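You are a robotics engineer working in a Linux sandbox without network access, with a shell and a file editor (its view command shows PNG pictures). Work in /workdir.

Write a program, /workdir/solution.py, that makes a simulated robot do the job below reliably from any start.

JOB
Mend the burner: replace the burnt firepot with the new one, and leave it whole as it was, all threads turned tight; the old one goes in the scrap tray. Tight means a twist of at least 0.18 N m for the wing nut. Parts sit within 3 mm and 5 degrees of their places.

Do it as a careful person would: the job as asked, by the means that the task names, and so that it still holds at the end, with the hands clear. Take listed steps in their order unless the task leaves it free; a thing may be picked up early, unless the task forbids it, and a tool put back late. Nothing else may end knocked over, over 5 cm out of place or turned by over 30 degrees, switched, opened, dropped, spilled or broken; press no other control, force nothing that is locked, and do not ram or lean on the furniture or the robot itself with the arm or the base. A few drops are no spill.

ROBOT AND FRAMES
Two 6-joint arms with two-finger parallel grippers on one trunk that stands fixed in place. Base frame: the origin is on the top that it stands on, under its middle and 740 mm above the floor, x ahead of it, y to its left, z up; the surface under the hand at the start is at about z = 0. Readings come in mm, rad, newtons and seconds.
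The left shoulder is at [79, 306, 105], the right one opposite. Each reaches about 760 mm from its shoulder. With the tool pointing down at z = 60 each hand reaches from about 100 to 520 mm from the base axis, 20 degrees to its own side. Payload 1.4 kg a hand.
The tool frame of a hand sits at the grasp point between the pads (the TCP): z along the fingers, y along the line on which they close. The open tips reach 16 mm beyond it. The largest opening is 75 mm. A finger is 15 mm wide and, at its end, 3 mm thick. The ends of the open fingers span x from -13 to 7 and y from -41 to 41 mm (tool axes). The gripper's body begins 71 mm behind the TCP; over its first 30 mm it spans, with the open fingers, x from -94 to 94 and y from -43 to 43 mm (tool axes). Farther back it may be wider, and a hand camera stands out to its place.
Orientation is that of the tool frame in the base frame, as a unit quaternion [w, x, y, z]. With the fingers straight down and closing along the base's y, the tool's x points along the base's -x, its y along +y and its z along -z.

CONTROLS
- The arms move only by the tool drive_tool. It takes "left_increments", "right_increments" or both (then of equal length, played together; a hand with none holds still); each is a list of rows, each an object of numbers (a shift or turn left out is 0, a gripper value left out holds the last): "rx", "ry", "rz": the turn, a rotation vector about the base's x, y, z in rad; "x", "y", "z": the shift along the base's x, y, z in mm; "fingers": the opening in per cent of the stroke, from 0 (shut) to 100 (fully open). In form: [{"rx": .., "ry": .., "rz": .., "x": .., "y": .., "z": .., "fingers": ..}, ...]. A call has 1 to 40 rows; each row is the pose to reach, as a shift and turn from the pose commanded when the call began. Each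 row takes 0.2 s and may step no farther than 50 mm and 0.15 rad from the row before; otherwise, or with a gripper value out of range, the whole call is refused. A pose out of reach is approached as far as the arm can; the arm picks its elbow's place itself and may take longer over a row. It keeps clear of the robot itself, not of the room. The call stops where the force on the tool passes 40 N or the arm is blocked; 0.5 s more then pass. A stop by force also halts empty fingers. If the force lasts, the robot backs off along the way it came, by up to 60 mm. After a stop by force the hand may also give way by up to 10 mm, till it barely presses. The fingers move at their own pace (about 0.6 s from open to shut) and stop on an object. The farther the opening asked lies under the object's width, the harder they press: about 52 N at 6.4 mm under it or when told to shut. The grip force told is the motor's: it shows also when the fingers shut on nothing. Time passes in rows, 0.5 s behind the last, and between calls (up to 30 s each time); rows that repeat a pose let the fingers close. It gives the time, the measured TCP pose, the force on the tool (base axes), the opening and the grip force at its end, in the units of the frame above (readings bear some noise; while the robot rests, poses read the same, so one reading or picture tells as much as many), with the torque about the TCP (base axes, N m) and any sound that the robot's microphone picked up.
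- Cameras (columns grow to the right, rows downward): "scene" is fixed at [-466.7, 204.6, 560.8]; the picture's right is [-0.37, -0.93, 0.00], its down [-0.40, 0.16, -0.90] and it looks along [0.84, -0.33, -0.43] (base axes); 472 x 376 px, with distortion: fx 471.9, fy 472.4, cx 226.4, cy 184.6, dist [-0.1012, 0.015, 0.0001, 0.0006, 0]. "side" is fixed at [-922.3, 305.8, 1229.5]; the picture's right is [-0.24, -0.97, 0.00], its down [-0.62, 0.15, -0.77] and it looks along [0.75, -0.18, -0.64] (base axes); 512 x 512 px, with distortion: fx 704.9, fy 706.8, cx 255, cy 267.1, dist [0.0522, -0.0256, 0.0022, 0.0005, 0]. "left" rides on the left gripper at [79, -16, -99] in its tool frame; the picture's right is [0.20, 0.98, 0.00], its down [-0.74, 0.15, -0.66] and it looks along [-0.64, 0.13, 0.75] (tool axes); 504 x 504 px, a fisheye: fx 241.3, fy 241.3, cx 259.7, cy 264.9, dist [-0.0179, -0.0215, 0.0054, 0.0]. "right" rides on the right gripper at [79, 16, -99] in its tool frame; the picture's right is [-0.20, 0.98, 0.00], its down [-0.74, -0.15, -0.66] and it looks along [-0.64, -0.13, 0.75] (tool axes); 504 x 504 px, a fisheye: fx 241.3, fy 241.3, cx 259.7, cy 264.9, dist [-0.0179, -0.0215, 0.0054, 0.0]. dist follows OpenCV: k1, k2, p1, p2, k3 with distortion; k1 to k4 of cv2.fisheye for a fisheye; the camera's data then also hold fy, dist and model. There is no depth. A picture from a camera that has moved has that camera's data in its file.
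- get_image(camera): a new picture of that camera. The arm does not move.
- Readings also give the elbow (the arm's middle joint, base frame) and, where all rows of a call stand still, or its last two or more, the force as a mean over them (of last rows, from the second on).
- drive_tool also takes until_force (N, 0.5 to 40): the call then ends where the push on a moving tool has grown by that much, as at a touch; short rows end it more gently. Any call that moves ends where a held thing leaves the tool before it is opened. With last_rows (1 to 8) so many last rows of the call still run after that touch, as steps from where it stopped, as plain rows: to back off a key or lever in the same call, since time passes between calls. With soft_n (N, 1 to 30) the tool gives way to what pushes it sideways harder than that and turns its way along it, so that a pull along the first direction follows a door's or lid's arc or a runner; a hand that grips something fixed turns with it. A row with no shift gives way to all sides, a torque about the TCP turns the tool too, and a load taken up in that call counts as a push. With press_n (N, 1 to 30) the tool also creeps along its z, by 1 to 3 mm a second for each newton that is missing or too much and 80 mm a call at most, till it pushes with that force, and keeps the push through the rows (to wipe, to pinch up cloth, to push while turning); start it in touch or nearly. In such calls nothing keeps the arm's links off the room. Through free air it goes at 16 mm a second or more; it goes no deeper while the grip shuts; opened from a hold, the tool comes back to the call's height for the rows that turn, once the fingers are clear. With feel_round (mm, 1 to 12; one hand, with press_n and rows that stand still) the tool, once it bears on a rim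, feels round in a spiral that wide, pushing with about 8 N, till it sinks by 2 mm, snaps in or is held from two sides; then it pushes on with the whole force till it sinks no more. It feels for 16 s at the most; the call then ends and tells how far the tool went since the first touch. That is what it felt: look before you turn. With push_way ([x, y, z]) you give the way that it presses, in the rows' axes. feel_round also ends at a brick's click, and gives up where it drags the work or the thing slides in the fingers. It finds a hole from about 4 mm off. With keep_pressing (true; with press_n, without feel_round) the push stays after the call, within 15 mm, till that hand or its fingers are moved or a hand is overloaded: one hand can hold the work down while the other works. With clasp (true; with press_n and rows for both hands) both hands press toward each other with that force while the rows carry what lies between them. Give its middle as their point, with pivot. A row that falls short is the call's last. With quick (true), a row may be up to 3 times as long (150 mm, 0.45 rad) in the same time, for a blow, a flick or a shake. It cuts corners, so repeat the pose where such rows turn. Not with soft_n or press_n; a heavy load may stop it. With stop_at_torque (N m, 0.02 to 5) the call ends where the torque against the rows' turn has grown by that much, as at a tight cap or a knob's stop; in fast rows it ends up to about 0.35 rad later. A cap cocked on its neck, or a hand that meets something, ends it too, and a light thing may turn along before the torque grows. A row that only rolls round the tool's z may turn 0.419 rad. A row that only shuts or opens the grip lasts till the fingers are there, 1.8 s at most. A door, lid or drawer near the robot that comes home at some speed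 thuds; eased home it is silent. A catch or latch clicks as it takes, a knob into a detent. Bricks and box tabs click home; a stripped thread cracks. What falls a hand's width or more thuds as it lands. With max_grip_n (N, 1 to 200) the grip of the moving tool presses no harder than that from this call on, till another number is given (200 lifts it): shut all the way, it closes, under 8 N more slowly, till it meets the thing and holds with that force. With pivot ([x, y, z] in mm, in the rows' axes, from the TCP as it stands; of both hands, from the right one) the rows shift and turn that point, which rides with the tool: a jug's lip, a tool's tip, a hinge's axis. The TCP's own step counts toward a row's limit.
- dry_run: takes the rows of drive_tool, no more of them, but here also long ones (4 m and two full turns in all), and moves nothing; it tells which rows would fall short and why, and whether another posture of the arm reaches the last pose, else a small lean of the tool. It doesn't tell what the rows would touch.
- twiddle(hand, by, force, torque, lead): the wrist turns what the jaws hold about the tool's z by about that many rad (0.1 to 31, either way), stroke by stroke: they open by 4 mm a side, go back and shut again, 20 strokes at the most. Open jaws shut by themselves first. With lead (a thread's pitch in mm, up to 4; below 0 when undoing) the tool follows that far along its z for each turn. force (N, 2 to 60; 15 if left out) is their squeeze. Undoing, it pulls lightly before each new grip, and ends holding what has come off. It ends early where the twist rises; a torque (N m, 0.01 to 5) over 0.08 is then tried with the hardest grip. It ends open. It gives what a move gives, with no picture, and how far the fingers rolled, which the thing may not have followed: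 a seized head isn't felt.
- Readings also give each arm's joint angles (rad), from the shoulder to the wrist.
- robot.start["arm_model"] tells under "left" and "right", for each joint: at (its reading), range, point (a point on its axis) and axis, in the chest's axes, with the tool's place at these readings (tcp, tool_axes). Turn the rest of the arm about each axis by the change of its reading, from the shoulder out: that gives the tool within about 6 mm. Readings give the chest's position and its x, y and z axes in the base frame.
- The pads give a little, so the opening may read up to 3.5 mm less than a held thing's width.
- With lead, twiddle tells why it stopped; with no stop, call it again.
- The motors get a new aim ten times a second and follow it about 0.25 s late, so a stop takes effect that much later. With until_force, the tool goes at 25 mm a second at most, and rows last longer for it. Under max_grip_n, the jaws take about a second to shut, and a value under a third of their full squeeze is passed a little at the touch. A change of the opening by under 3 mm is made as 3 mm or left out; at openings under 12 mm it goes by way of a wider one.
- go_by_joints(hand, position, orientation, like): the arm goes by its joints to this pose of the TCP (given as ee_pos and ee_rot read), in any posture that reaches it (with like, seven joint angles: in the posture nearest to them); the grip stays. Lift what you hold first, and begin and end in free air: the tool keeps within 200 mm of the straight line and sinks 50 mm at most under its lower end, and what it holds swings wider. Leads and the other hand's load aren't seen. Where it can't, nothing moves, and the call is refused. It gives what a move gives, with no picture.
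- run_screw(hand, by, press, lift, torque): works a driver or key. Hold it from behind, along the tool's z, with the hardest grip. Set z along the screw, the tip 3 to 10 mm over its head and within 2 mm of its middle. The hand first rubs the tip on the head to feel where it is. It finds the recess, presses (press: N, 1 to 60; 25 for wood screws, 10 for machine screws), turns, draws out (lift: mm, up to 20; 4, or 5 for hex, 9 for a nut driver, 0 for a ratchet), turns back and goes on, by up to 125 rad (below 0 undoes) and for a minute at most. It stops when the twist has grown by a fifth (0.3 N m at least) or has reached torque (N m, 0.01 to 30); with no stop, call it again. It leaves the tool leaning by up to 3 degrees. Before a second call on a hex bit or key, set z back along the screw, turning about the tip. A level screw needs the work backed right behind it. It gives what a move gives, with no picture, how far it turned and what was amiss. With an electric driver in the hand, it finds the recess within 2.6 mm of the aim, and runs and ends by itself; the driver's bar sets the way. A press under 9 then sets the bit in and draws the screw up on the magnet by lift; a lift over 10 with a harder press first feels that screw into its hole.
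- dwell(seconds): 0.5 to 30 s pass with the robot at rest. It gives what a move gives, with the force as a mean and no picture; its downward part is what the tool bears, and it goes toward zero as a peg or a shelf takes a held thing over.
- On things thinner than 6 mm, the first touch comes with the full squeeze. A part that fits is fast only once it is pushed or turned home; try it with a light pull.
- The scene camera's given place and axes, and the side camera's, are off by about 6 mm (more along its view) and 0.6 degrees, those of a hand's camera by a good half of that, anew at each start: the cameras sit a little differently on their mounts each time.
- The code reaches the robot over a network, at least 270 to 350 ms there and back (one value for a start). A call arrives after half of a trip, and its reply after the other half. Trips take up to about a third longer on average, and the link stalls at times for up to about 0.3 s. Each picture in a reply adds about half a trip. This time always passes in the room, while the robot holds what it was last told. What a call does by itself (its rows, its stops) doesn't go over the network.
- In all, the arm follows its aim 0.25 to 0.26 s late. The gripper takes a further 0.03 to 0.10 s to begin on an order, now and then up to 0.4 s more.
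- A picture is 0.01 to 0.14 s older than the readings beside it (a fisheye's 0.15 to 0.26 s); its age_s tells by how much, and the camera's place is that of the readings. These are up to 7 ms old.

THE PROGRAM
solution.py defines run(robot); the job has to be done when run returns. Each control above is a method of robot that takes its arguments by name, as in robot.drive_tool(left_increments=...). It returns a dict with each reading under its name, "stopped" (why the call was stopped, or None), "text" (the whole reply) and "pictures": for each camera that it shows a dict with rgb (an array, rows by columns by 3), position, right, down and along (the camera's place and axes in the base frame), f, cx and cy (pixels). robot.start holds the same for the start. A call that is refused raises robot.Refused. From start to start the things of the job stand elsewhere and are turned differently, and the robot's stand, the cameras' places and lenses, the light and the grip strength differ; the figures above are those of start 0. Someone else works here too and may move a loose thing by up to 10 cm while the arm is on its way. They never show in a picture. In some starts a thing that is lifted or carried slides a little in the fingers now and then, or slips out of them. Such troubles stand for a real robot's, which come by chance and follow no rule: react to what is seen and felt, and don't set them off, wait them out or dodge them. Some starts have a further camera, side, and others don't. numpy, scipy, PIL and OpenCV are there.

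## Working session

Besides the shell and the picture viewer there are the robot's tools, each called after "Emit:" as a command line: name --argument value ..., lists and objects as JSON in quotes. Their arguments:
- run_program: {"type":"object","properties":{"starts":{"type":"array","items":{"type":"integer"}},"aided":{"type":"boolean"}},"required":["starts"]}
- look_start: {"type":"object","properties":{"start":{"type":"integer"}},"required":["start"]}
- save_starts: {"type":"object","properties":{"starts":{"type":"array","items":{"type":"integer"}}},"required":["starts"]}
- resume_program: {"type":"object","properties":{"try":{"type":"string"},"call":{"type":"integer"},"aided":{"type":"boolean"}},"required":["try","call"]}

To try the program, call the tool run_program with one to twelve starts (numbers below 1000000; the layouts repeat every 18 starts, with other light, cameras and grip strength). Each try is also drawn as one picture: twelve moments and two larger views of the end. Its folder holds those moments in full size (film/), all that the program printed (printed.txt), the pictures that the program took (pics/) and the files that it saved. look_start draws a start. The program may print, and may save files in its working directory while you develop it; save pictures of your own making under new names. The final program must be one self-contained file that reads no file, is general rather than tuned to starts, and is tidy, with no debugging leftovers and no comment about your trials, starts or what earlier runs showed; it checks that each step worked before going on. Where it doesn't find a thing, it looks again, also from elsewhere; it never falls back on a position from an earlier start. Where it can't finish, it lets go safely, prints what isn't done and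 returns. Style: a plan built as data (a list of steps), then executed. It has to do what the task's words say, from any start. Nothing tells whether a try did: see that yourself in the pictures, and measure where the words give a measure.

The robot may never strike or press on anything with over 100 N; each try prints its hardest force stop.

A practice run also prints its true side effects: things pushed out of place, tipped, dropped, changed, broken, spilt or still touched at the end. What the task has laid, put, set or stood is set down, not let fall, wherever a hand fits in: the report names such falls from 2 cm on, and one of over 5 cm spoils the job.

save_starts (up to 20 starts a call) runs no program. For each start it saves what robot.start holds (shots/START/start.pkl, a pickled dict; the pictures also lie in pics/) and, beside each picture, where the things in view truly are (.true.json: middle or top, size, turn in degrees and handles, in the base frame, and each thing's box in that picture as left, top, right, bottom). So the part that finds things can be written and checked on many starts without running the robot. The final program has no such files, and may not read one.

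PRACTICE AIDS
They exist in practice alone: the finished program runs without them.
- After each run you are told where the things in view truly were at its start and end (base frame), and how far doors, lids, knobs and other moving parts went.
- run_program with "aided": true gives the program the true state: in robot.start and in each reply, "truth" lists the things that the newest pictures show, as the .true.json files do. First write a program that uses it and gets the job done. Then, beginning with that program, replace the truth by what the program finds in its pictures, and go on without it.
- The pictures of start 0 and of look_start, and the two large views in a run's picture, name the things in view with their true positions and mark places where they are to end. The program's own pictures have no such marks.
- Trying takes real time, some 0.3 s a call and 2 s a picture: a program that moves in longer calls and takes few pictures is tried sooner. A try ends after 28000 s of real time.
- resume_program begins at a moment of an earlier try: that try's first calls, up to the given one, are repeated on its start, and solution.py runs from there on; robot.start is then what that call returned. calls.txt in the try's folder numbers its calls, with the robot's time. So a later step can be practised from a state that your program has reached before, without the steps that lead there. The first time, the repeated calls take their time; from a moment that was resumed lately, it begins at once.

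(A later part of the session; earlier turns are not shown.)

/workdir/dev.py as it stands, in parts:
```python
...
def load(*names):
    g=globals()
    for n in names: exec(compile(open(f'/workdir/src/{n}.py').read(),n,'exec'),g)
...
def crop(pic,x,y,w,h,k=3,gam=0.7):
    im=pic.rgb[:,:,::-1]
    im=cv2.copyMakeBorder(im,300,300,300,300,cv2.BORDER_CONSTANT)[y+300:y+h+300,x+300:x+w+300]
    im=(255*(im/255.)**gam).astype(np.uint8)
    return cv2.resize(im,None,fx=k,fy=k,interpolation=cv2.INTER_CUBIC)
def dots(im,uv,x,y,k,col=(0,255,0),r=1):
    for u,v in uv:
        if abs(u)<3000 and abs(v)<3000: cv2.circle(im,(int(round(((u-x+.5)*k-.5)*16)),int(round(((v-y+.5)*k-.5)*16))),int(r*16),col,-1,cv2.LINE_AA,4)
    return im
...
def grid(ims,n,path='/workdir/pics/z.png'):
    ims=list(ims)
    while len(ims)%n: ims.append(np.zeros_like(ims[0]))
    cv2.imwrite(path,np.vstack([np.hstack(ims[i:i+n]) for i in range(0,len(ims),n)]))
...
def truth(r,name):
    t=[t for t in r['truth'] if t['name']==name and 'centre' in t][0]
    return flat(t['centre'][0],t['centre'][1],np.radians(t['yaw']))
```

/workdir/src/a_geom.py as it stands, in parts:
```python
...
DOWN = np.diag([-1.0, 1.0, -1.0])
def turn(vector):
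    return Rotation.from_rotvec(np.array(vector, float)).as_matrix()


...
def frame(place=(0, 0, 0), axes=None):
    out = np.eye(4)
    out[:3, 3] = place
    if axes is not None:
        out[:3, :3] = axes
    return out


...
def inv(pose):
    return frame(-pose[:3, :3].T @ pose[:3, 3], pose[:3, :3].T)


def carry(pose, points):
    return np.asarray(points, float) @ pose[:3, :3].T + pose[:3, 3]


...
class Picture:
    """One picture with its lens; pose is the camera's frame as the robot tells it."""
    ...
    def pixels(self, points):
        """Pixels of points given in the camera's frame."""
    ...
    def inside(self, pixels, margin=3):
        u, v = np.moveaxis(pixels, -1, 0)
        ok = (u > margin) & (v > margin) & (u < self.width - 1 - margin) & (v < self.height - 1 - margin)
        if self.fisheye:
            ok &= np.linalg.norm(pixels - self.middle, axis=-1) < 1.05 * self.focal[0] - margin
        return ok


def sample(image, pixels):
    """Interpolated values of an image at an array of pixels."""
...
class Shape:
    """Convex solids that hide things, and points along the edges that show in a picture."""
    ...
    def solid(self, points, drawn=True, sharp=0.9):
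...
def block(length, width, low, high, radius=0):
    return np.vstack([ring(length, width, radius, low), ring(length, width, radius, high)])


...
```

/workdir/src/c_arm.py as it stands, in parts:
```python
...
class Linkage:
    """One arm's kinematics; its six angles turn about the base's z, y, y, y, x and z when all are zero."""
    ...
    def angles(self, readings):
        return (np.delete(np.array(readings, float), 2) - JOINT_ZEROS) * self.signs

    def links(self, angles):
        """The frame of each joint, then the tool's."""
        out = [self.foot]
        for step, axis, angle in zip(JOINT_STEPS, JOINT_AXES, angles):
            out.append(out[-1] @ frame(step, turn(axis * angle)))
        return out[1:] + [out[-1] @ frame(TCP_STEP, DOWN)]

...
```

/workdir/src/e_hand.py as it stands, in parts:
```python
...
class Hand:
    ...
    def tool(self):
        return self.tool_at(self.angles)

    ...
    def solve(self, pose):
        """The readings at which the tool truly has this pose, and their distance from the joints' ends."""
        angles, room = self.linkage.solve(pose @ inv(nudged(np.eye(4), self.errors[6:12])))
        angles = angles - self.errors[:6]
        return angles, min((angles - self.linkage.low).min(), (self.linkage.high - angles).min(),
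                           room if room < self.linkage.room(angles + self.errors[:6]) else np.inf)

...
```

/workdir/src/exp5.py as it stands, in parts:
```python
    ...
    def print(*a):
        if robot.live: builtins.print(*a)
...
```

View /workdir/runs/007_start3/film.png

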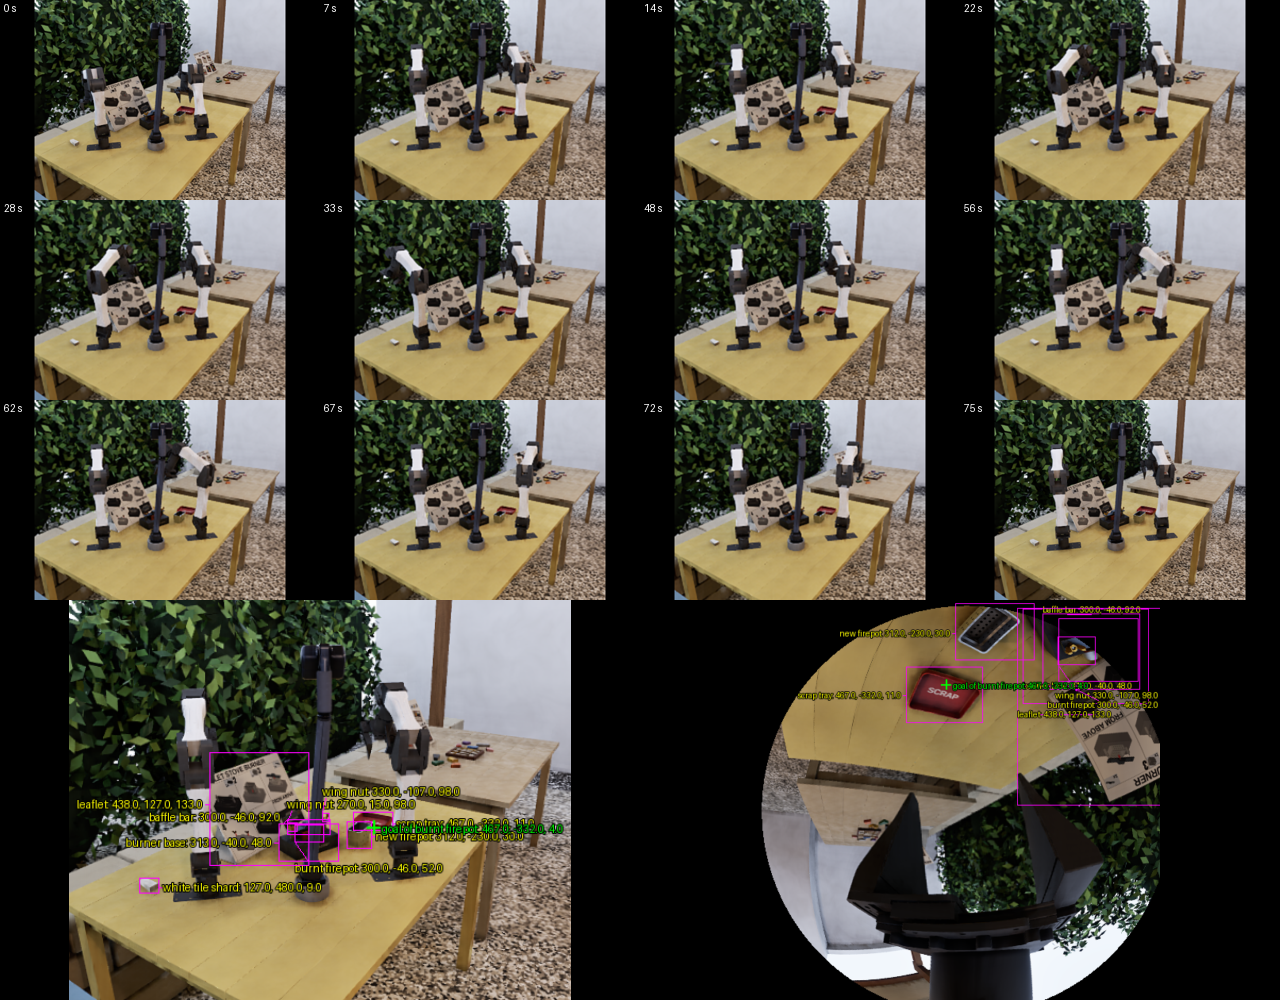

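```bash
cd /workdir && cat > t12.py <<'EOF'
from dev import *
for s in (0,3,6):
    log=pickle.load(open(f'runs/007_start{s}/log.pkl','rb')); last=None
    for i,(n,k,r) in enumerate(log):
        t=[(t['centre'],t['yaw']) for t in r.get('truth',[]) if t['name']=='leaflet' and 'centre' in t]
        if t and t!=last: print(s,i,n,list(k)[:1],t); last=t
log=pickle.load(open(f'runs/007_start13/log.pkl','rb'))
for i in (2,3,4,23,25,27): print(i,log[i][0],log[i][2]['text'].split('\n')[0], [l for l in log[i][2]['text'].split('\n') if ':' not in l or 'right_force' in l or 'right_joint' in l or len(l)>80])
EOF
python t12.py
```

```text
0 0 start [] [([524.0, 174.0, 133.0], -40.0)]
0 1 drive_tool ['left_increments'] [([518.0, 169.0, 133.0], -38.0)]
3 0 start [] [([444.0, 139.0, 133.0], -47.0)]
3 1 drive_tool ['left_increments'] [([438.0, 127.0, 133.0], -45.0)]
6 0 start [] [([480.0, 196.0, 133.0], 16.0)]
6 1 drive_tool ['left_increments'] [([480.0, 194.0, 133.0], 16.0)]
2 drive_tool t: 3.9 ['right_force: [0.0, -0.4, -0.2]', 'right_joint angles: [0.012, 0.421, 0.0, 1.281, 1.426, 1.56, 0.007]']
3 drive_tool t: 6.4 ['right_force: [0.1, 0.7, -3.9]', 'right_joint angles: [0.012, 0.182, 0.0, 0.974, 1.457, 1.564, 0.01]']
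4 drive_tool t: 7.9 ['right_force: [2.1, 0.0, 3.9]', 'right_joint angles: [0.003, -0.096, 0.0, 1.152, 1.492, 1.573, 0.007]']
23 drive_tool t: 42.2 ['right_force: [1.0, 0.5, -0.5]', 'right_joint angles: [-0.002, -0.096, 0.0, 1.154, 1.492, 1.571, 0.005]']
25 drive_tool t: 47.3 ['right_force: [1.9, -0.1, 2.6]', 'right_joint angles: [0.03, -0.155, 0.0, 1.241, 1.459, 1.627, -1.883]']
27 drive_tool t: 50.2 ['right_force: [-2.1, -2.2, -5.1]', 'right_joint angles: [0.702, -0.124, 0.0, 1.183, 1.463, 1.585, -1.908]']
```

```bash
cd /workdir && cat > t13.py <<'EOF'
from dev import *
ims=[]
box=Shape(6).solid(block(420,193,0,265)); box.solids=[np.array([[0,0,1,1e5]])]
def show(p,r):
    im=crop(p,0,0,512,512,1,.8)
    T=inv(p.pose)@truth(r,'leaflet')
    dots(im,p.pixels(carry(T,box.edges[:,:3])),0,0,1,r=.8)
    return im
for s,c in ((3,'left'),(0,'left'),(6,'scene'),(11,'scene'),(14,'scene'),(9,'scene'),(1,'scene'),(10,'side'),(12,'side')):
    d=pickle.load(open(f'shots/{s}/start.pkl','rb')); t=json.load(open(f'shots/{s}/pics/000_{c}.true.json'))
    ims.append(show(Picture(d['pictures'][c]),{'truth':t['things']}))
grid(ims,3)
EOF
python t13.py
```

```text
(no output)
```

View /workdir/pics/z.png

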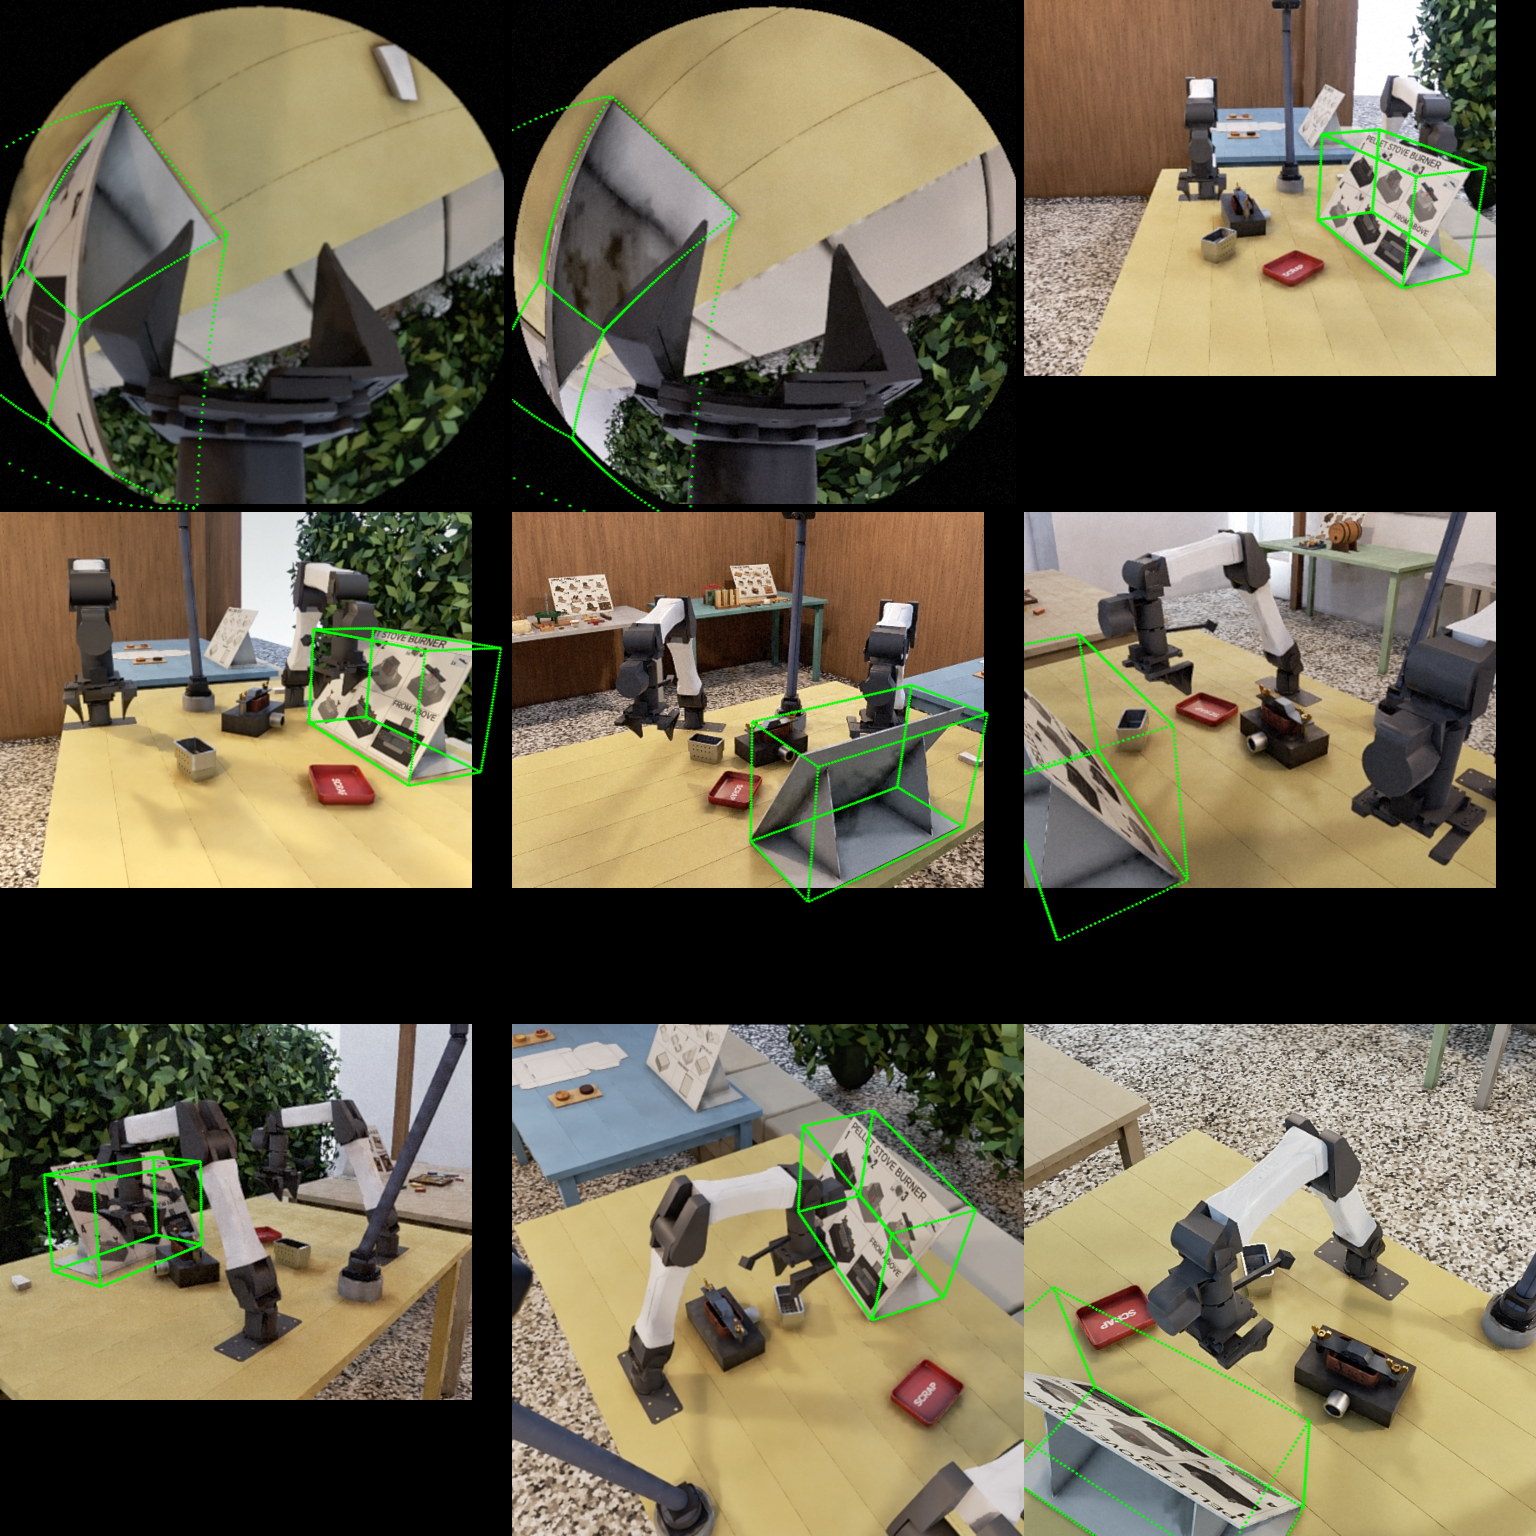

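```bash
cd /workdir && cat > t14.py <<'EOF'
from dev import *
for s in (0,1,2,3,4,5,6,7,8,10,11,13):
    log=pickle.load(open(f'runs/007_start{s}/log.pkl','rb'))
    for side in ('left','right'):
        L=Linkage(log[0][2],side); q0=L.angles(log[0][2][side+'_joint angles']); T0=L.tool(q0)
        seq=[(np.zeros(3),np.eye(3),q0)]
        for n,k,r in log[1:]:
            if side+'_increments' in k:
                w=k[side+'_increments'][-1]; p,R,_=seq[-1]
                seq.append((p+[w['x'],w['y'],w['z']],turn([w['rx'],w['ry'],w['rz']])@R,L.angles(r[side+'_joint angles'])))
        def res(x,full=False):
            E=np.array([q-L.solve(frame(T0[:3,3]+x[:3]+p,R@turn(x[3:6])@DOWN))[0] for p,R,q in seq])
            if full: return E
            return np.r_[((E-x[6:])/[.0045,.0095,.0095,.005,.006,.007]).ravel(),x[6:]/.02,x[:3]/10]
        x=least_squares(res,np.zeros(12)).x
        print(s,side[0],'cmd0',(T0[:3,3]+x[:3]).round(0),'off',x[:3].round(1),np.degrees(x[3:6]).round(1),'bias',np.degrees(x[6:]).round(1),'sd',np.degrees(res(x,1).std(0)).round(1))
EOF
python t14.py
```

```text
0 l cmd0 [379. 412. 124.] off [0.7 1.1 0.3] [ 0.5 -0.   0.9] bias [-0.3  0.   0.3 -0.1  0.2 -0.8] sd [0.2 0.3 0.6 0.2 0.2 0.4]
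0 r cmd0 [ 397. -296.  124.] off [ 1.  -1.   0.1] [ 0.4  1.1 -1.3] bias [0.2 0.2 0.  0.1 0.  1.1] sd [0.2 0.4 0.7 0.4 0.2 0.3]
1 l cmd0 [398. 294. 121.] off [ 2.3 -1.1  0.5] [-0.5  0.5 -0.2] bias [ 0.  -0.3  0.6 -0.   0.   0.2] sd [0.2 0.2 0.3 0.2 0.1 0.2]
1 r cmd0 [ 398. -296.  123.] off [ 0.5 -0.5 -1.6] [ 0.4  0.9 -0.1] bias [ 0.3  0.  -0.1  0.3 -0.2 -0.1] sd [0.4 0.4 0.5 0.2 0.3 0.4]
2 l cmd0 [399. 296. 122.] off [1.4 0.1 0.5] [-0.3  0.3  0.3] bias [-0.1 -0.2  0.6 -0.1  0.  -0.2] sd [0.3 0.2 0.3 0.2 0.1 0.3]
2 r cmd0 [ 398. -296.  124.] off [ 1.1 -0.1 -1.1] [ 0.3  0.9 -0.2] bias [ 0.1  0.  -0.   0.3 -0.   0.2] sd [0.1 0.3 0.4 0.2 0.2 0.2]
3 l cmd0 [292. 379. 131.] off [ 0.6 -0.4  0.2] [ 0.6 -0.1  1.2] bias [ 0.1 -0.2  0.5 -0.2  0.1 -0.5] sd [0.3 0.2 0.4 0.3 0.3 0.5]
3 r cmd0 [ 399. -296.  117.] off [ 1.1 -0.4  0.4] [ 0.3  0.1 -0.3] bias [ 0.1 -0.2  0.4  0.  -0.1  0.1] sd [0.3 0.2 0.3 0.1 0.1 0.4]
4 l cmd0 [388. 223. 126.] off [ 1.1  1.3 -0.6] [-0.3  0.5  0.1] bias [-0.2  0.   0.2  0.   0.1  0.2] sd [0.2 0.2 0.3 0.2 0.2 0.3]
4 r cmd0 [ 398. -295.  124.] off [0.9 0.4 0.2] [ 0.4  1.1 -0.1] bias [-0.1 -0.1  0.3  0.  -0.1  0.1] sd [0.2 0.3 0.6 0.4 0.2 0.4]
5 l cmd0 [298. 244. 135.] off [ 0.8  0.6 -0.8] [-0.3  0.4 -0.4] bias [-0.2 -0.1  0.1  0.3  0.   0.5] sd [0.2 0.3 0.3 0.2 0.3 0.2]
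5 r cmd0 [ 398. -295.  125.] off [ 1.7 -0.   0.1] [0.6 0.8 0.2] bias [ 0.1 -0.1  0.4  0.1 -0.  -0.2] sd [0.4 0.3 0.5 0.3 0.2 0.2]
6 l cmd0 [398. 299. 128.] off [0.8 0.  0.4] [-0.5  0.   0.8] bias [ 0.   0.   0.3 -0.   0.1 -0.1] sd [0.2 0.2 0.3 0.2 0.2 0.3]
6 r cmd0 [ 398. -296.  124.] off [ 1.2 -0.6 -0.1] [ 0.4  1.  -0.2] bias [ 0.1 -0.   0.2  0.  -0.   0. ] sd [0.2 0.3 0.5 0.2 0.2 0.2]
7 l cmd0 [292. 374. 124.] off [2.3 1.  0.2] [-0.6  0.6  1. ] bias [-0.2 -0.5  0.6  0.2  0.1 -0.7] sd [0.2 0.3 0.4 0.3 0.2 0.3]
7 r cmd0 [ 395. -298.  126.] off [1.7 0.4 0.2] [-0.6  1.5 -0.8] bias [ 0.  -0.1  0.3  0.1 -0.   0.8] sd [0.2 0.4 0.4 0.4 0.3 0.3]
8 l cmd0 [400. 296. 153.] off [2.9 0.9 0.4] [-0.4 -0.4 -0.5] bias [-0.2 -0.3  0.6 -0.   0.   0.6] sd [0.3 0.4 0.4 0.3 0.3 0.4]
8 r cmd0 [ 398. -295.  125.] off [0.7 0.7 0.6] [ 0.4  0.9 -0.7] bias [-0.1  0.1  0.3 -0.   0.   0.5] sd [0.2 0.3 0.4 0.2 0.1 0.3]
10 l cmd0 [397. 295. 127.] off [ 1.6 -0.5  2. ] [-0.5  0.4  0.5] bias [ 0.  -0.3  0.8 -0.3 -0.1 -0.5] sd [0.2 0.5 0.5 0.3 0.3 0.4]
10 r cmd0 [ 400. -296.  126.] off [ 2.6 -1.2  1.7] [ 0.5  0.9 -0.5] bias [ 0.3 -0.4  1.1 -0.4 -0.1  0.1] sd [0.2 0.4 0.4 0.3 0.2 0.4]
11 l cmd0 [388. 221. 127.] off [ 1.  -0.4 -1. ] [-0.3  0.6  0.3] bias [-0.1  0.1 -0.1  0.3  0.1 -0.3] sd [0.3 0.3 0.7 0.3 0.2 0.3]
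11 r cmd0 [ 398. -297.  124.] off [ 0.6 -1.4  0.3] [ 0.4  1.  -0.3] bias [ 0.3  0.1  0.   0.  -0.1 -0. ] sd [0.2 0.5 0.6 0.2 0.2 0.3]
13 l cmd0 [298. 243. 131.] off [ 0.1 -0.2  0.4] [-0.3  0.3 -0.3] bias [ 0.1 -0.   0.3  0.  -0.1  0.3] sd [0.2 0.3 0.5 0.2 0.2 0.3]
13 r cmd0 [ 399. -295.  129.] off [ 0.5 -0.1 -4.1] [ 0.6 -1.   0.6] bias [ 0.   0.8 -1.8  0.4 -0.1 -0.4] sd [0.2 0.4 0.3 1.  0.4 0.6]
```

```bash
cd /workdir && cat > t15.py <<'EOF'
from dev import *
F=np.array([.0045,.0095,.0095,.005,.006,.007])
for path in sorted(glob.glob('runs/004_*/log.pkl'))+['runs/005_start9/log.pkl']+sorted(glob.glob('runs/007_*/log.pkl'))[:3]:
    log=pickle.load(open(path,'rb'))
    for side in ('left','right'):
        L=Linkage(log[0][2],side); q0=L.angles(log[0][2][side+'_joint angles']); T0=L.tool(q0)
        seq=[]; p,R=np.zeros(3),np.eye(3); last=q0; sign=np.zeros(6); lastq=q0; stops=0
        for n,k,r in log[1:]:
            if side+'_increments' in k:
                stops+=bool(r['stopped'])
                play=lastq.copy(); sign=np.zeros(6)
                for w in k[side+'_increments']:
                    pp,RR=p+[w['x'],w['y'],w['z']],turn([w['rx'],w['ry'],w['rz']])@R
                    a=L.solve(frame(T0[:3,3]+pp,RR@T0[:3,:3]))[0]
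                    new=np.clip(play,a-F,a+F); sign=np.where(np.abs(new-play)>0.0005,np.sign(new-play),sign); play=new
                p,R=pp,RR; q=L.angles(r[side+'_joint angles'])
                sign=np.where(np.abs(a-play)>0.95*F,sign,0)
                if r[side+'_finger_gap']>30: seq.append((p,R,q,sign))
                lastq=q
        if len(seq)<8: continue
        S=np.array([s[3] for s in seq])
        def res(x,full=False):
            E=np.array([q-L.solve(frame(T0[:3,3]+x[:3]+p,R@T0[:3,:3]@turn(x[3:6])))[0] for p,R,q,_ in seq])-x[6:12]+S*x[12:]
            if full: return np.where(S!=0,E,np.nan)
            return np.r_[(E/F*(S!=0)).ravel()*3,x[6:12]/.01,x[:3]/10,(x[12:]-F)/F]
        x=least_squares(res,np.r_[np.zeros(12),F],loss='soft_l1').x
        print(path[5:16],side[0],len(seq),stops,'off',x[:3].round(1),np.degrees(x[3:6]).round(1),'bias',(1e3*x[6:12]).round(0),'F',(1e3*x[12:]).round(0),'mad',(1e3*np.nanmedian(np.abs(res(x,1)),0)).round(1))
EOF
python t15.py
```

```text
004_start10 l 44 0 off [ 0.1 -0.2 -0.2] [ 0.2 -0.   0.6] bias [ 1. -1.  1.  1.  2. 10.] F [ 5.  9. 10.  5.  7.  6.] mad [2.2 1.9 2.7 1.6 1.6 2.2]
004_start12 r 43 0 off [-0.4 -0.6 -2. ] [-0.   0.  -0.1] bias [ 0.  3. -9.  7. -0. -3.] F [ 3. 10. 10.  5.  5.  7.] mad [1.1 2.  2.  1.8 2.  2.3]
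004_start16 r 43 0 off [-0.6  0.2 -2.9] [ 0.  -0.1  0.4] bias [ -3.   4. -14.  13.   1.   9.] F [ 6. 11. 11.  6.  6.  8.] mad [1.  1.9 1.6 1.5 1.4 2. ]
004_start2/ r 45 0 off [-0.3 -0.4 -2.5] [0.  0.1 0.1] bias [ 0.  2. -9.  9. -1.  1.] F [ 4. 10.  8.  5.  5.  6.] mad [0.9 1.6 1.8 1.7 1.4 2.3]
004_start7/ l 45 0 off [ 0.6 -0.4 -2. ] [-0.1  0.  -0.4] bias [-0. -1. -7.  9. -0. -4.] F [5. 9. 9. 7. 7. 7.] mad [1.4 1.7 2.8 2.4 2.1 2.2]
004_start9/ r 43 0 off [-0.8  0.6 -1.8] [-0.1 -0.  -0.2] bias [-4.  1. -8.  9. -1.  1.] F [ 4. 10.  9.  6.  5.  7.] mad [1.  2.6 2.5 2.2 1.7 1.3]
005_start9/ r 75 0 off [-0.9 -3.5 -1. ] [-0.1 -0.3 -0.5] bias [  8.   8.  -1.  -7.  -0. -16.] F [4. 9. 4. 4. 4. 7.] mad [1.4 1.4 2.2 3.5 1.4 2.3]
007_start0/ l 11 0 off [ 0.3 -0.1 -0.4] [-0.1  0.1 -0.9] bias [ -2.   4.  -1.   0.   1. -16.] F [ 4.  6. 10.  5.  1.  8.] mad [1.3 1.1 4.  0.3 1.6 1.6]
007_start0/ r 11 0 off [ 1.7 -3.8 -1.9] [-0.   0.3  1.7] bias [16. -2. -5.  6. -7. 15.] F [ 3. 11. 12.  7.  4.  2.] mad [1.3 2.3 3.2 0.9 2.7 2.7]
007_start1/ l 11 0 off [ 2.1 -3.  -0.5] [0.1 0.1 0.2] bias [ 7. -4.  6.  5. -3. -3.] F [3. 6. 5. 1. 2. 2.] mad [0.6 2.9 1.2 1.1 1.1 1.2]
007_start1/ r 11 0 off [-0.6  0.3 -0.5] [-0.1  0.1 -0.4] bias [-0.  2. -1. -1. -1. -6.] F [5. 8. 9. 3. 2. 6.] mad [6.7 0.9 1.8 1.4 0.8 2.9]
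007_start10 l 11 0 off [0.8 1.  1.1] [ 0.   0.1 -0.2] bias [-2. -1.  5. -1.  4. -2.] F [6. 4. 0. 2. 7. 4.] mad [2.1 4.8 2.1 1.5 1.4 6.5]
007_start10 r 11 0 off [ 1.2 -2.2  0.7] [-0.2 -0.1  0.6] bias [11.  0.  5. -6. -6.  1.] F [ 4. 10.  5.  7.  6.  6.] mad [0.8 5.3 1.3 0.7 1.6 1.5]
```

```bash
cd /workdir && cat > t16.py <<'EOF'
from dev import *
s=sys.argv[1]
log=pickle.load(open(f'runs/007_start{s}/log.pkl','rb'))
ims=[]
for n,k,r in log:
    if n=='get_image':
        p=Picture(r['pictures'][k['camera']]); ims.append(cv2.resize(crop(p,0,0,504,504,1,.8),(380,380),interpolation=cv2.INTER_AREA))
grid(ims[:8]+ims[9:17],4)
EOF
python t16.py 4
```

```text
(no output)
```

View /workdir/pics/z.png

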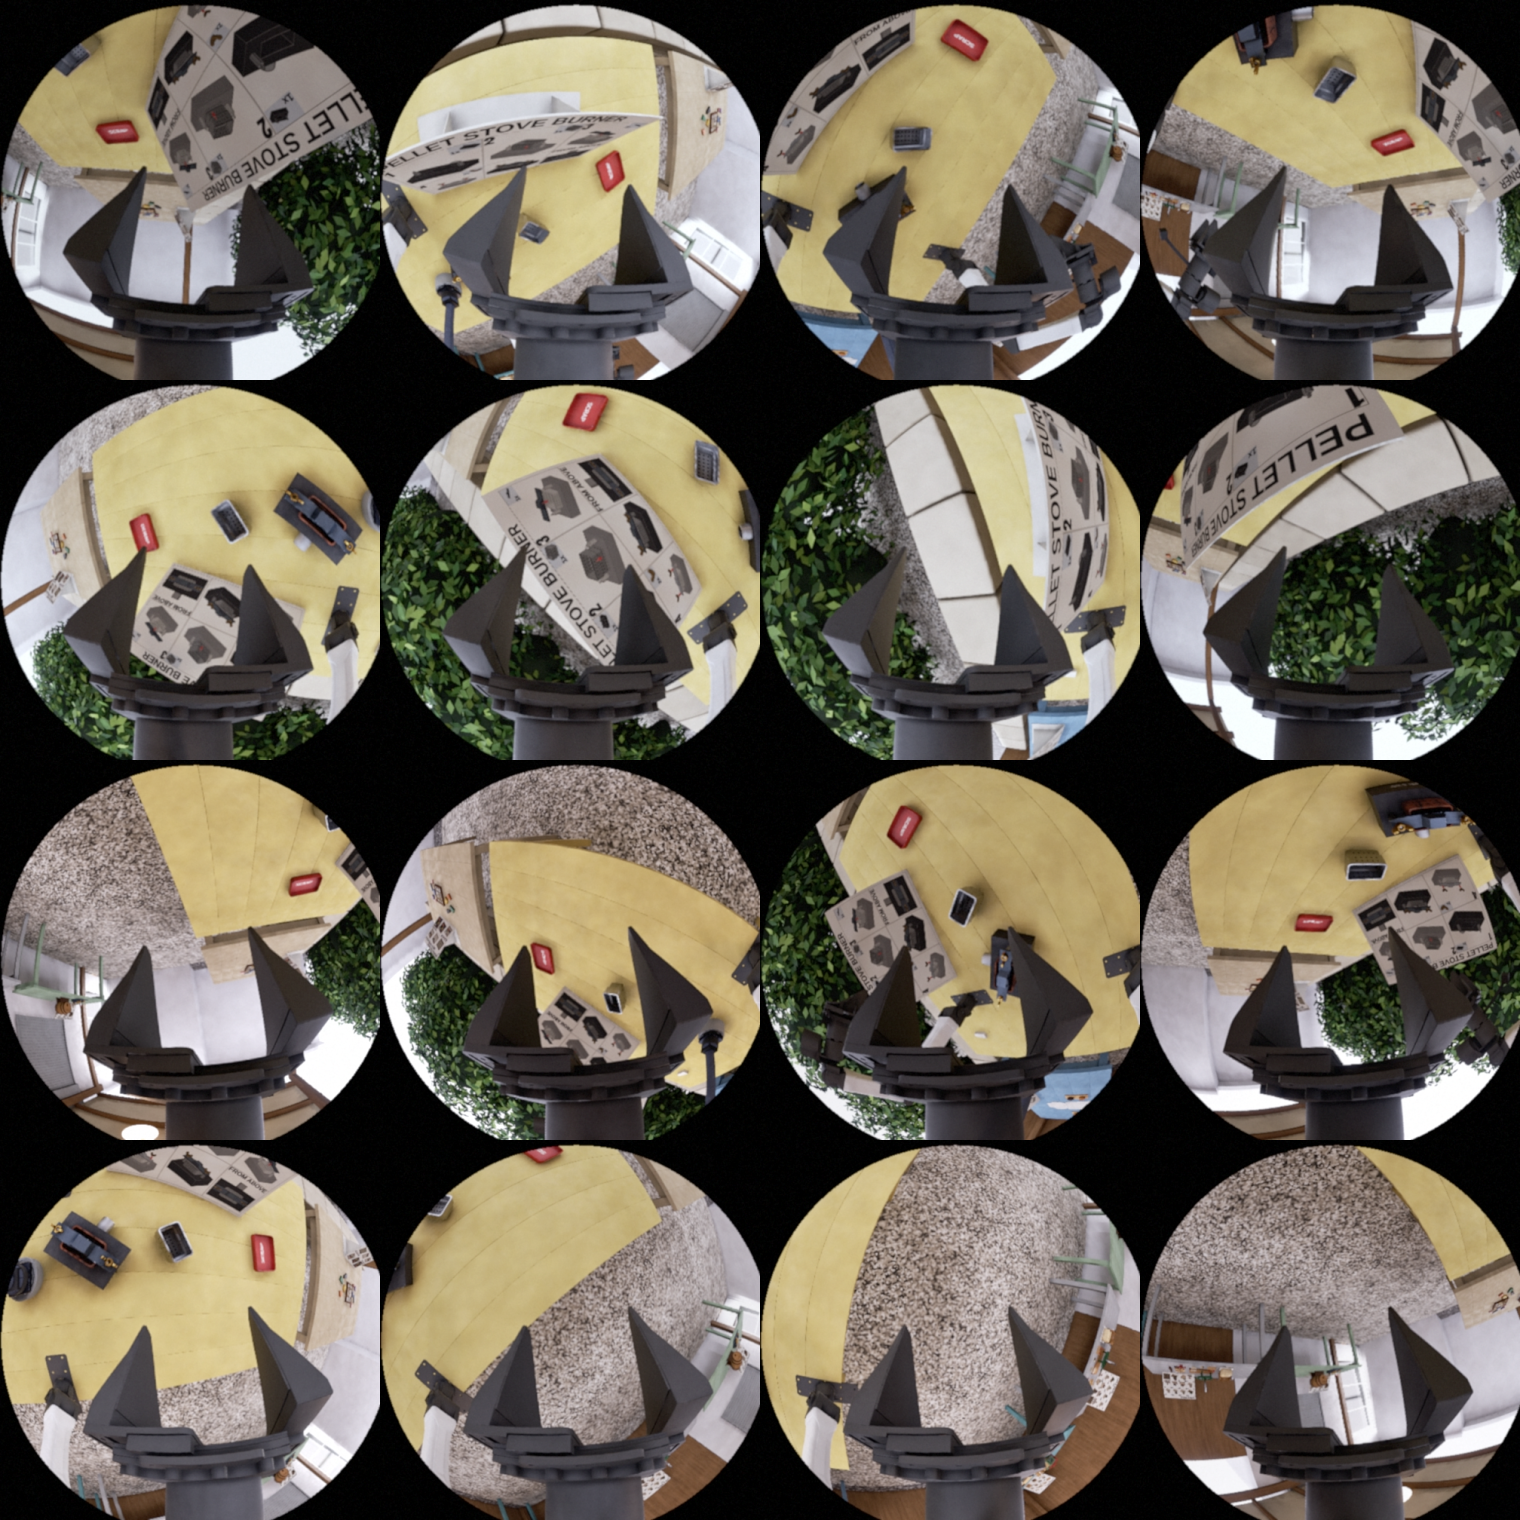

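```bash
cd /workdir && cat > t17.py <<'EOF'
from dev import *
def balls(L,q,gap):
    J=L.links(q); T=J[-1]; out=[]
    for s in np.linspace(0.1,1,5): out.append([*carry(J[1],[0,0,264*s]),45])
    for p in ([20,0,40],[70,0,60],[130,0,60],[190,0,60],[245,0,60]): out.append([*carry(J[2],p),42])
    for p in ([-44,0,-235,48],[-44,0,-185,48],[-70,0,-170,42],[-44,0,-135,40],[-44,0,-100,42],[-60,30,-82,30],[-60,-30,-82,30],[-25,30,-82,30],[-25,-30,-82,30],[15,0,-125,18],[45,0,-115,16],[79,0,-104,28]): out.append([*carry(T,p[:3]),p[3]])
    for s in (-1,1):
        for x,y,z,r in ([2,1.5,10,7],[-4,3,-3,13],[-10,5,-20,20],[-8,12,-45,18],[-38,10,-48,26]): out.append([*carry(T,[x,s*(gap/2+y),z]),r])
    return np.array(out)
ims=[]
for s,c,side in ((9,'scene','left'),(9,'scene','right'),(12,'side','right'),(1,'scene','left'),(10,'scene','left'),(11,'scene','right')):
    d=pickle.load(open(f'shots/{s}/start.pkl','rb')); p=Picture(d['pictures'][c]); L=Linkage(d,side); q=L.angles(d[side+'_joint angles'])
    B=balls(L,q,75); P=carry(inv(p.pose),B[:,:3]); uv=p.pixels(P); cx=p.pixels(carry(inv(p.pose),carry(L.tool(q),[0,0,-130])))
    w=int(p.focal[0]/P[-1,2]*400); k=500/w; x,y=int(cx[0]-w/2),int(cx[1]-w/2)
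    im=cv2.resize(crop(p,x,y,w,w,1,.55),(500,500),interpolation=cv2.INTER_CUBIC)
    for u,r,z in zip(uv,B[:,3],P[:,2]): cv2.circle(im,(int((u[0]-x)*k),int((u[1]-y)*k)),int(r/z*p.focal[0]*k),(0,255,0),1,cv2.LINE_AA)
    ims.append(im)
for s,c in ((1,'scene'),(3,'scene'),(12,'scene')):
    d=pickle.load(open(f'shots/{s}/start.pkl','rb')); p=Picture(d['pictures'][c])
    im=crop(p,0,-60,500,500,1,.7)
    for xs,col in ((0,(0,255,0)),(-100,(0,0,255)),(-200,(255,0,0))):
        dots(im,p.pixels(carry(inv(p.pose),np.c_[np.full(10,xs),np.zeros(10),np.arange(10)*100])),0,-60,1,col,2)
    ims.append(im)
grid(ims,3)
EOF
python t17.py
```

```text
(no output)
```

View /workdir/pics/z.png

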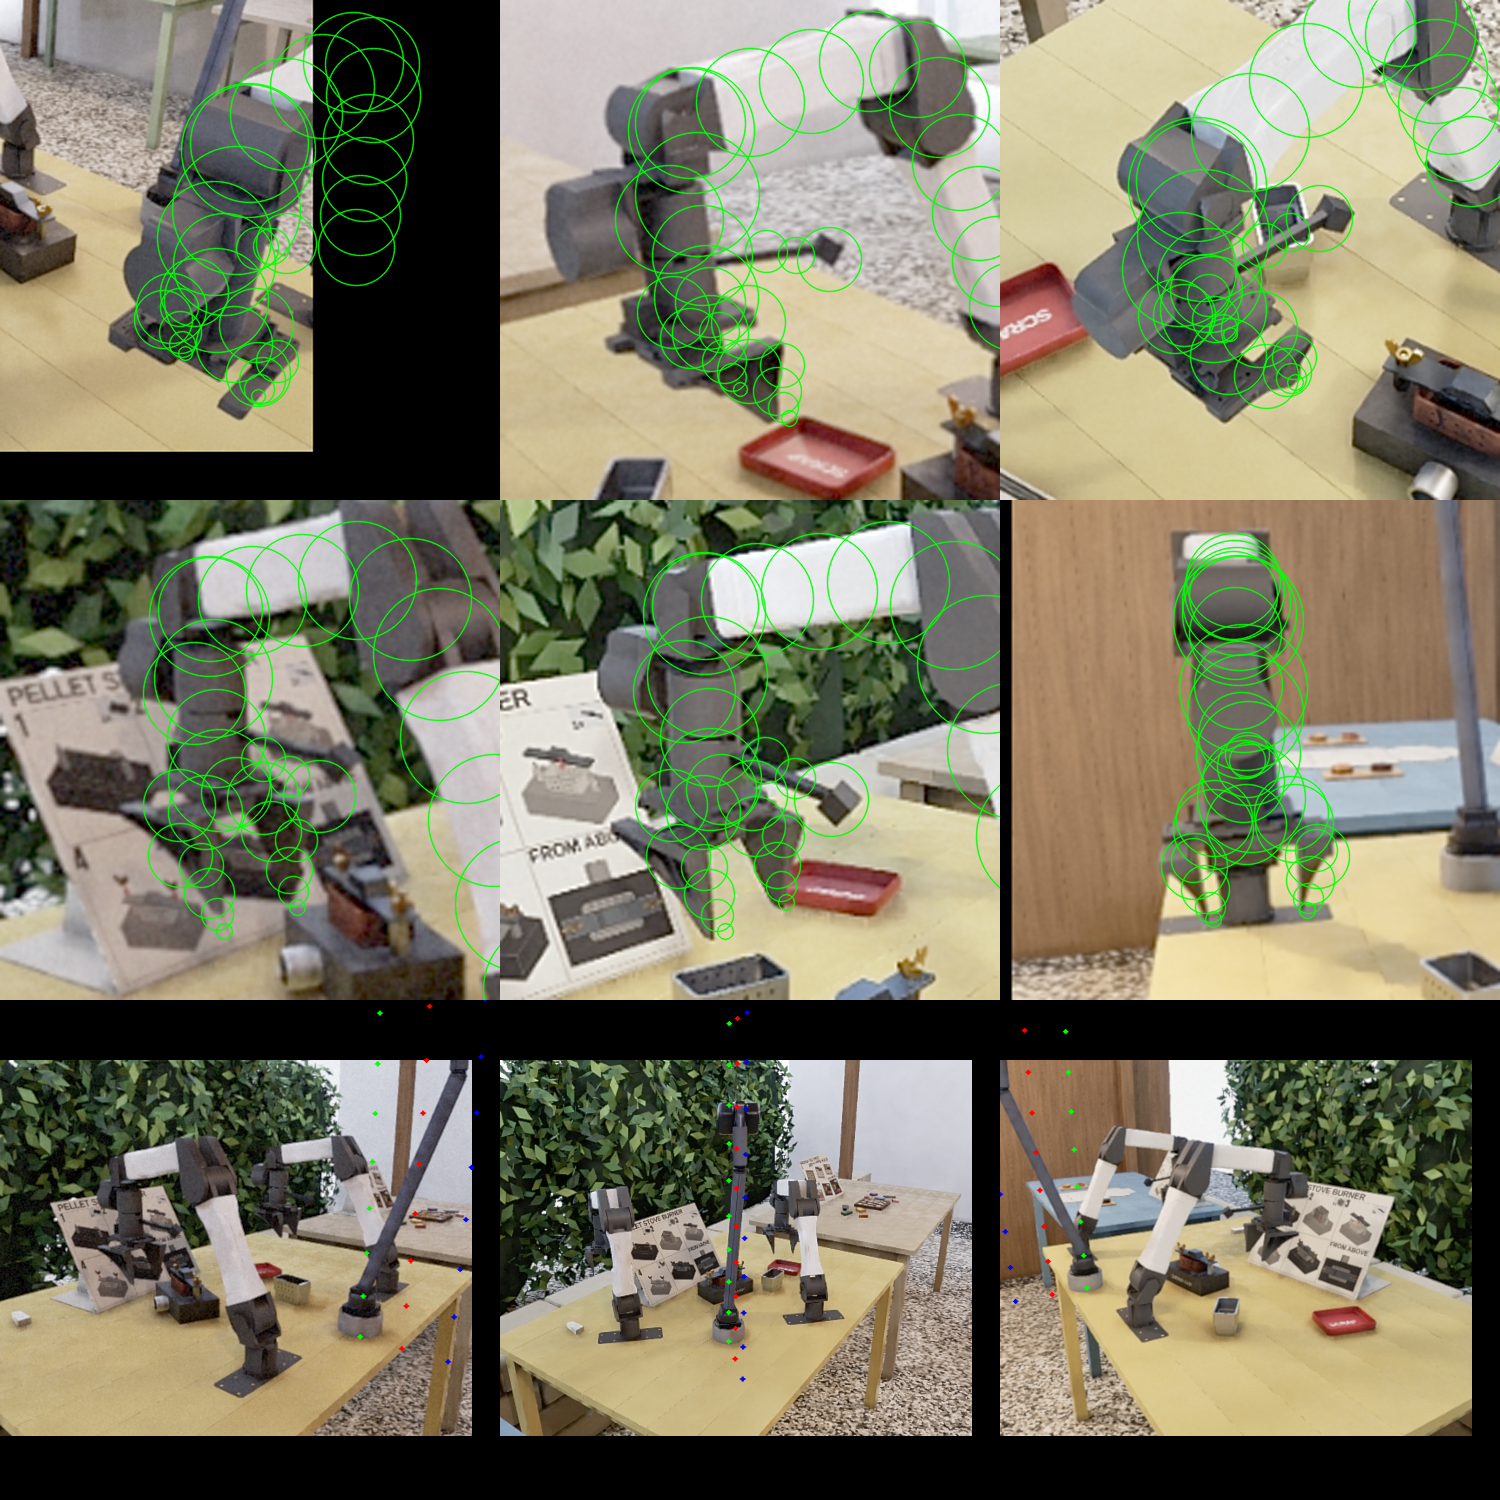

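```bash
cd /workdir && cat > t18.py <<'EOF'
from dev import *
def table_mask(p):
    g=np.stack(np.meshgrid(np.arange(100,560,8.),np.arange(-320,321,8.),[0.]),-1).reshape(-1,3)
    P=carry(inv(p.pose),g); uv=p.pixels(P); ok=p.inside(uv)&(P[:,2]>0)
    soft=cv2.GaussianBlur(p.rgb.astype(np.float32),(0,0),0.9)+6
    lg=np.log(soft); hue=np.dstack([lg[...,0]-lg[...,1],lg[...,1]-lg[...,2]]); lum=lg[...,:2].mean(-1)
    if ok.sum()<50: return None
    h=sample(hue,uv[ok]); l=sample(lum,uv[ok]); keep=l>np.log(70)
    h=h[keep];l=l[keep]
    H,ex,ey=np.histogram2d(h[:,0],h[:,1],[np.arange(-.5,1,.02),np.arange(-.5,1.5,.04)],weights=np.hypot(h[:,0],h[:,1])**2)
    H=cv2.GaussianBlur(H,(0,0),1.5); i,j=np.unravel_index(H.argmax(),H.shape); c=np.array([ex[i]+.01,ey[j]+.02])
    near=np.hypot((h[:,0]-c[0])/.06,(h[:,1]-c[1])/.12)<1; L=np.median(l[near])
    return hue-c,lum-L,c,L
ims=[]
for s in (0,1,2,3,4,5,6,7,8,10,11,13):
    log=pickle.load(open(f'runs/007_start{s}/log.pkl','rb'))
    pics=[Picture(r['pictures'][k['camera']]) for n,k,r in log if n=='get_image']
    print(s,[ (np.round(table_mask(p)[2],2).tolist(),int(np.exp(table_mask(p)[3]))) for p in (pics[4],pics[2],pics[13],pics[11],Picture(log[0][2]['pictures']['scene']),Picture(log[0][2]['pictures']['side']))])
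    p=pics[4 if s in (0,1,4,7,10,11,13) else 13]; hue,lum,c,L=table_mask(p)
    v=np.dstack([128+lum*60,128+hue[...,1]*200,128+hue[...,0]*500]).clip(0,255).astype(np.uint8)
    ims+=[crop(p,0,0,504,260,1,.8),v[:260]]
grid(ims,4)
EOF
python t18.py
```

```text
0 [([0.19, 0.44], 146), ([0.19, 0.44], 154), ([0.17, 0.44], 144), ([0.21, 0.48], 118), ([0.21, 0.44], 122), ([0.17, 0.44], 136)]
1 [([0.17, 0.48], 150), ([0.17, 0.48], 145), ([0.17, 0.44], 194), ([0.21, 0.48], 157), ([0.17, 0.44], 150), ([0.17, 0.4], 162)]
2 [([0.17, 0.48], 185), ([0.17, 0.48], 193), ([0.19, 0.52], 161), ([0.21, 0.52], 145), ([0.19, 0.48], 156), ([0.19, 0.48], 154)]
3 [([0.17, 0.48], 161), ([0.15, 0.48], 158), ([0.19, 0.52], 152), ([0.21, 0.52], 137), ([0.17, 0.48], 146), ([0.17, 0.52], 154)]
4 [([0.07, 0.4], 196), ([0.11, 0.48], 170), ([0.11, 0.44], 195), ([0.15, 0.48], 159), ([0.09, 0.4], 193), ([0.15, 0.44], 204)]
5 [([0.15, 0.48], 188), ([0.15, 0.48], 189), ([0.15, 0.48], 182), ([0.19, 0.52], 177), ([0.15, 0.48], 182), ([0.19, 0.52], 181)]
6 [([0.13, 0.44], 177), ([0.15, 0.48], 169), ([0.15, 0.48], 161), ([0.17, 0.48], 161), ([0.15, 0.4], 179), ([0.17, 0.48], 170)]
7 [([0.23, 0.6], 165), ([0.23, 0.6], 154), ([0.23, 0.64], 169), ([0.23, 0.64], 158), ([0.23, 0.6], 153), ([0.23, 0.6], 152)]
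8 [([0.19, 0.6], 184), ([0.23, 0.64], 164), ([0.17, 0.6], 154), ([0.17, 0.6], 161), ([0.19, 0.6], 166), ([0.23, 0.64], 138)]
10 [([0.15, 0.52], 184), ([0.17, 0.52], 172), ([0.11, 0.48], 179), ([0.17, 0.56], 152), ([0.09, 0.44], 189), ([0.15, 0.52], 172)]
11 [([0.13, 0.52], 175), ([0.13, 0.52], 172), ([0.11, 0.48], 192), ([0.11, 0.48], 207), ([0.17, 0.52], 199), ([0.17, 0.56], 167)]
13 [([0.15, 0.48], 165), ([0.15, 0.48], 169), ([0.15, 0.48], 165), ([0.19, 0.52], 153), ([0.17, 0.48], 165), ([0.13, 0.44], 160)]
```

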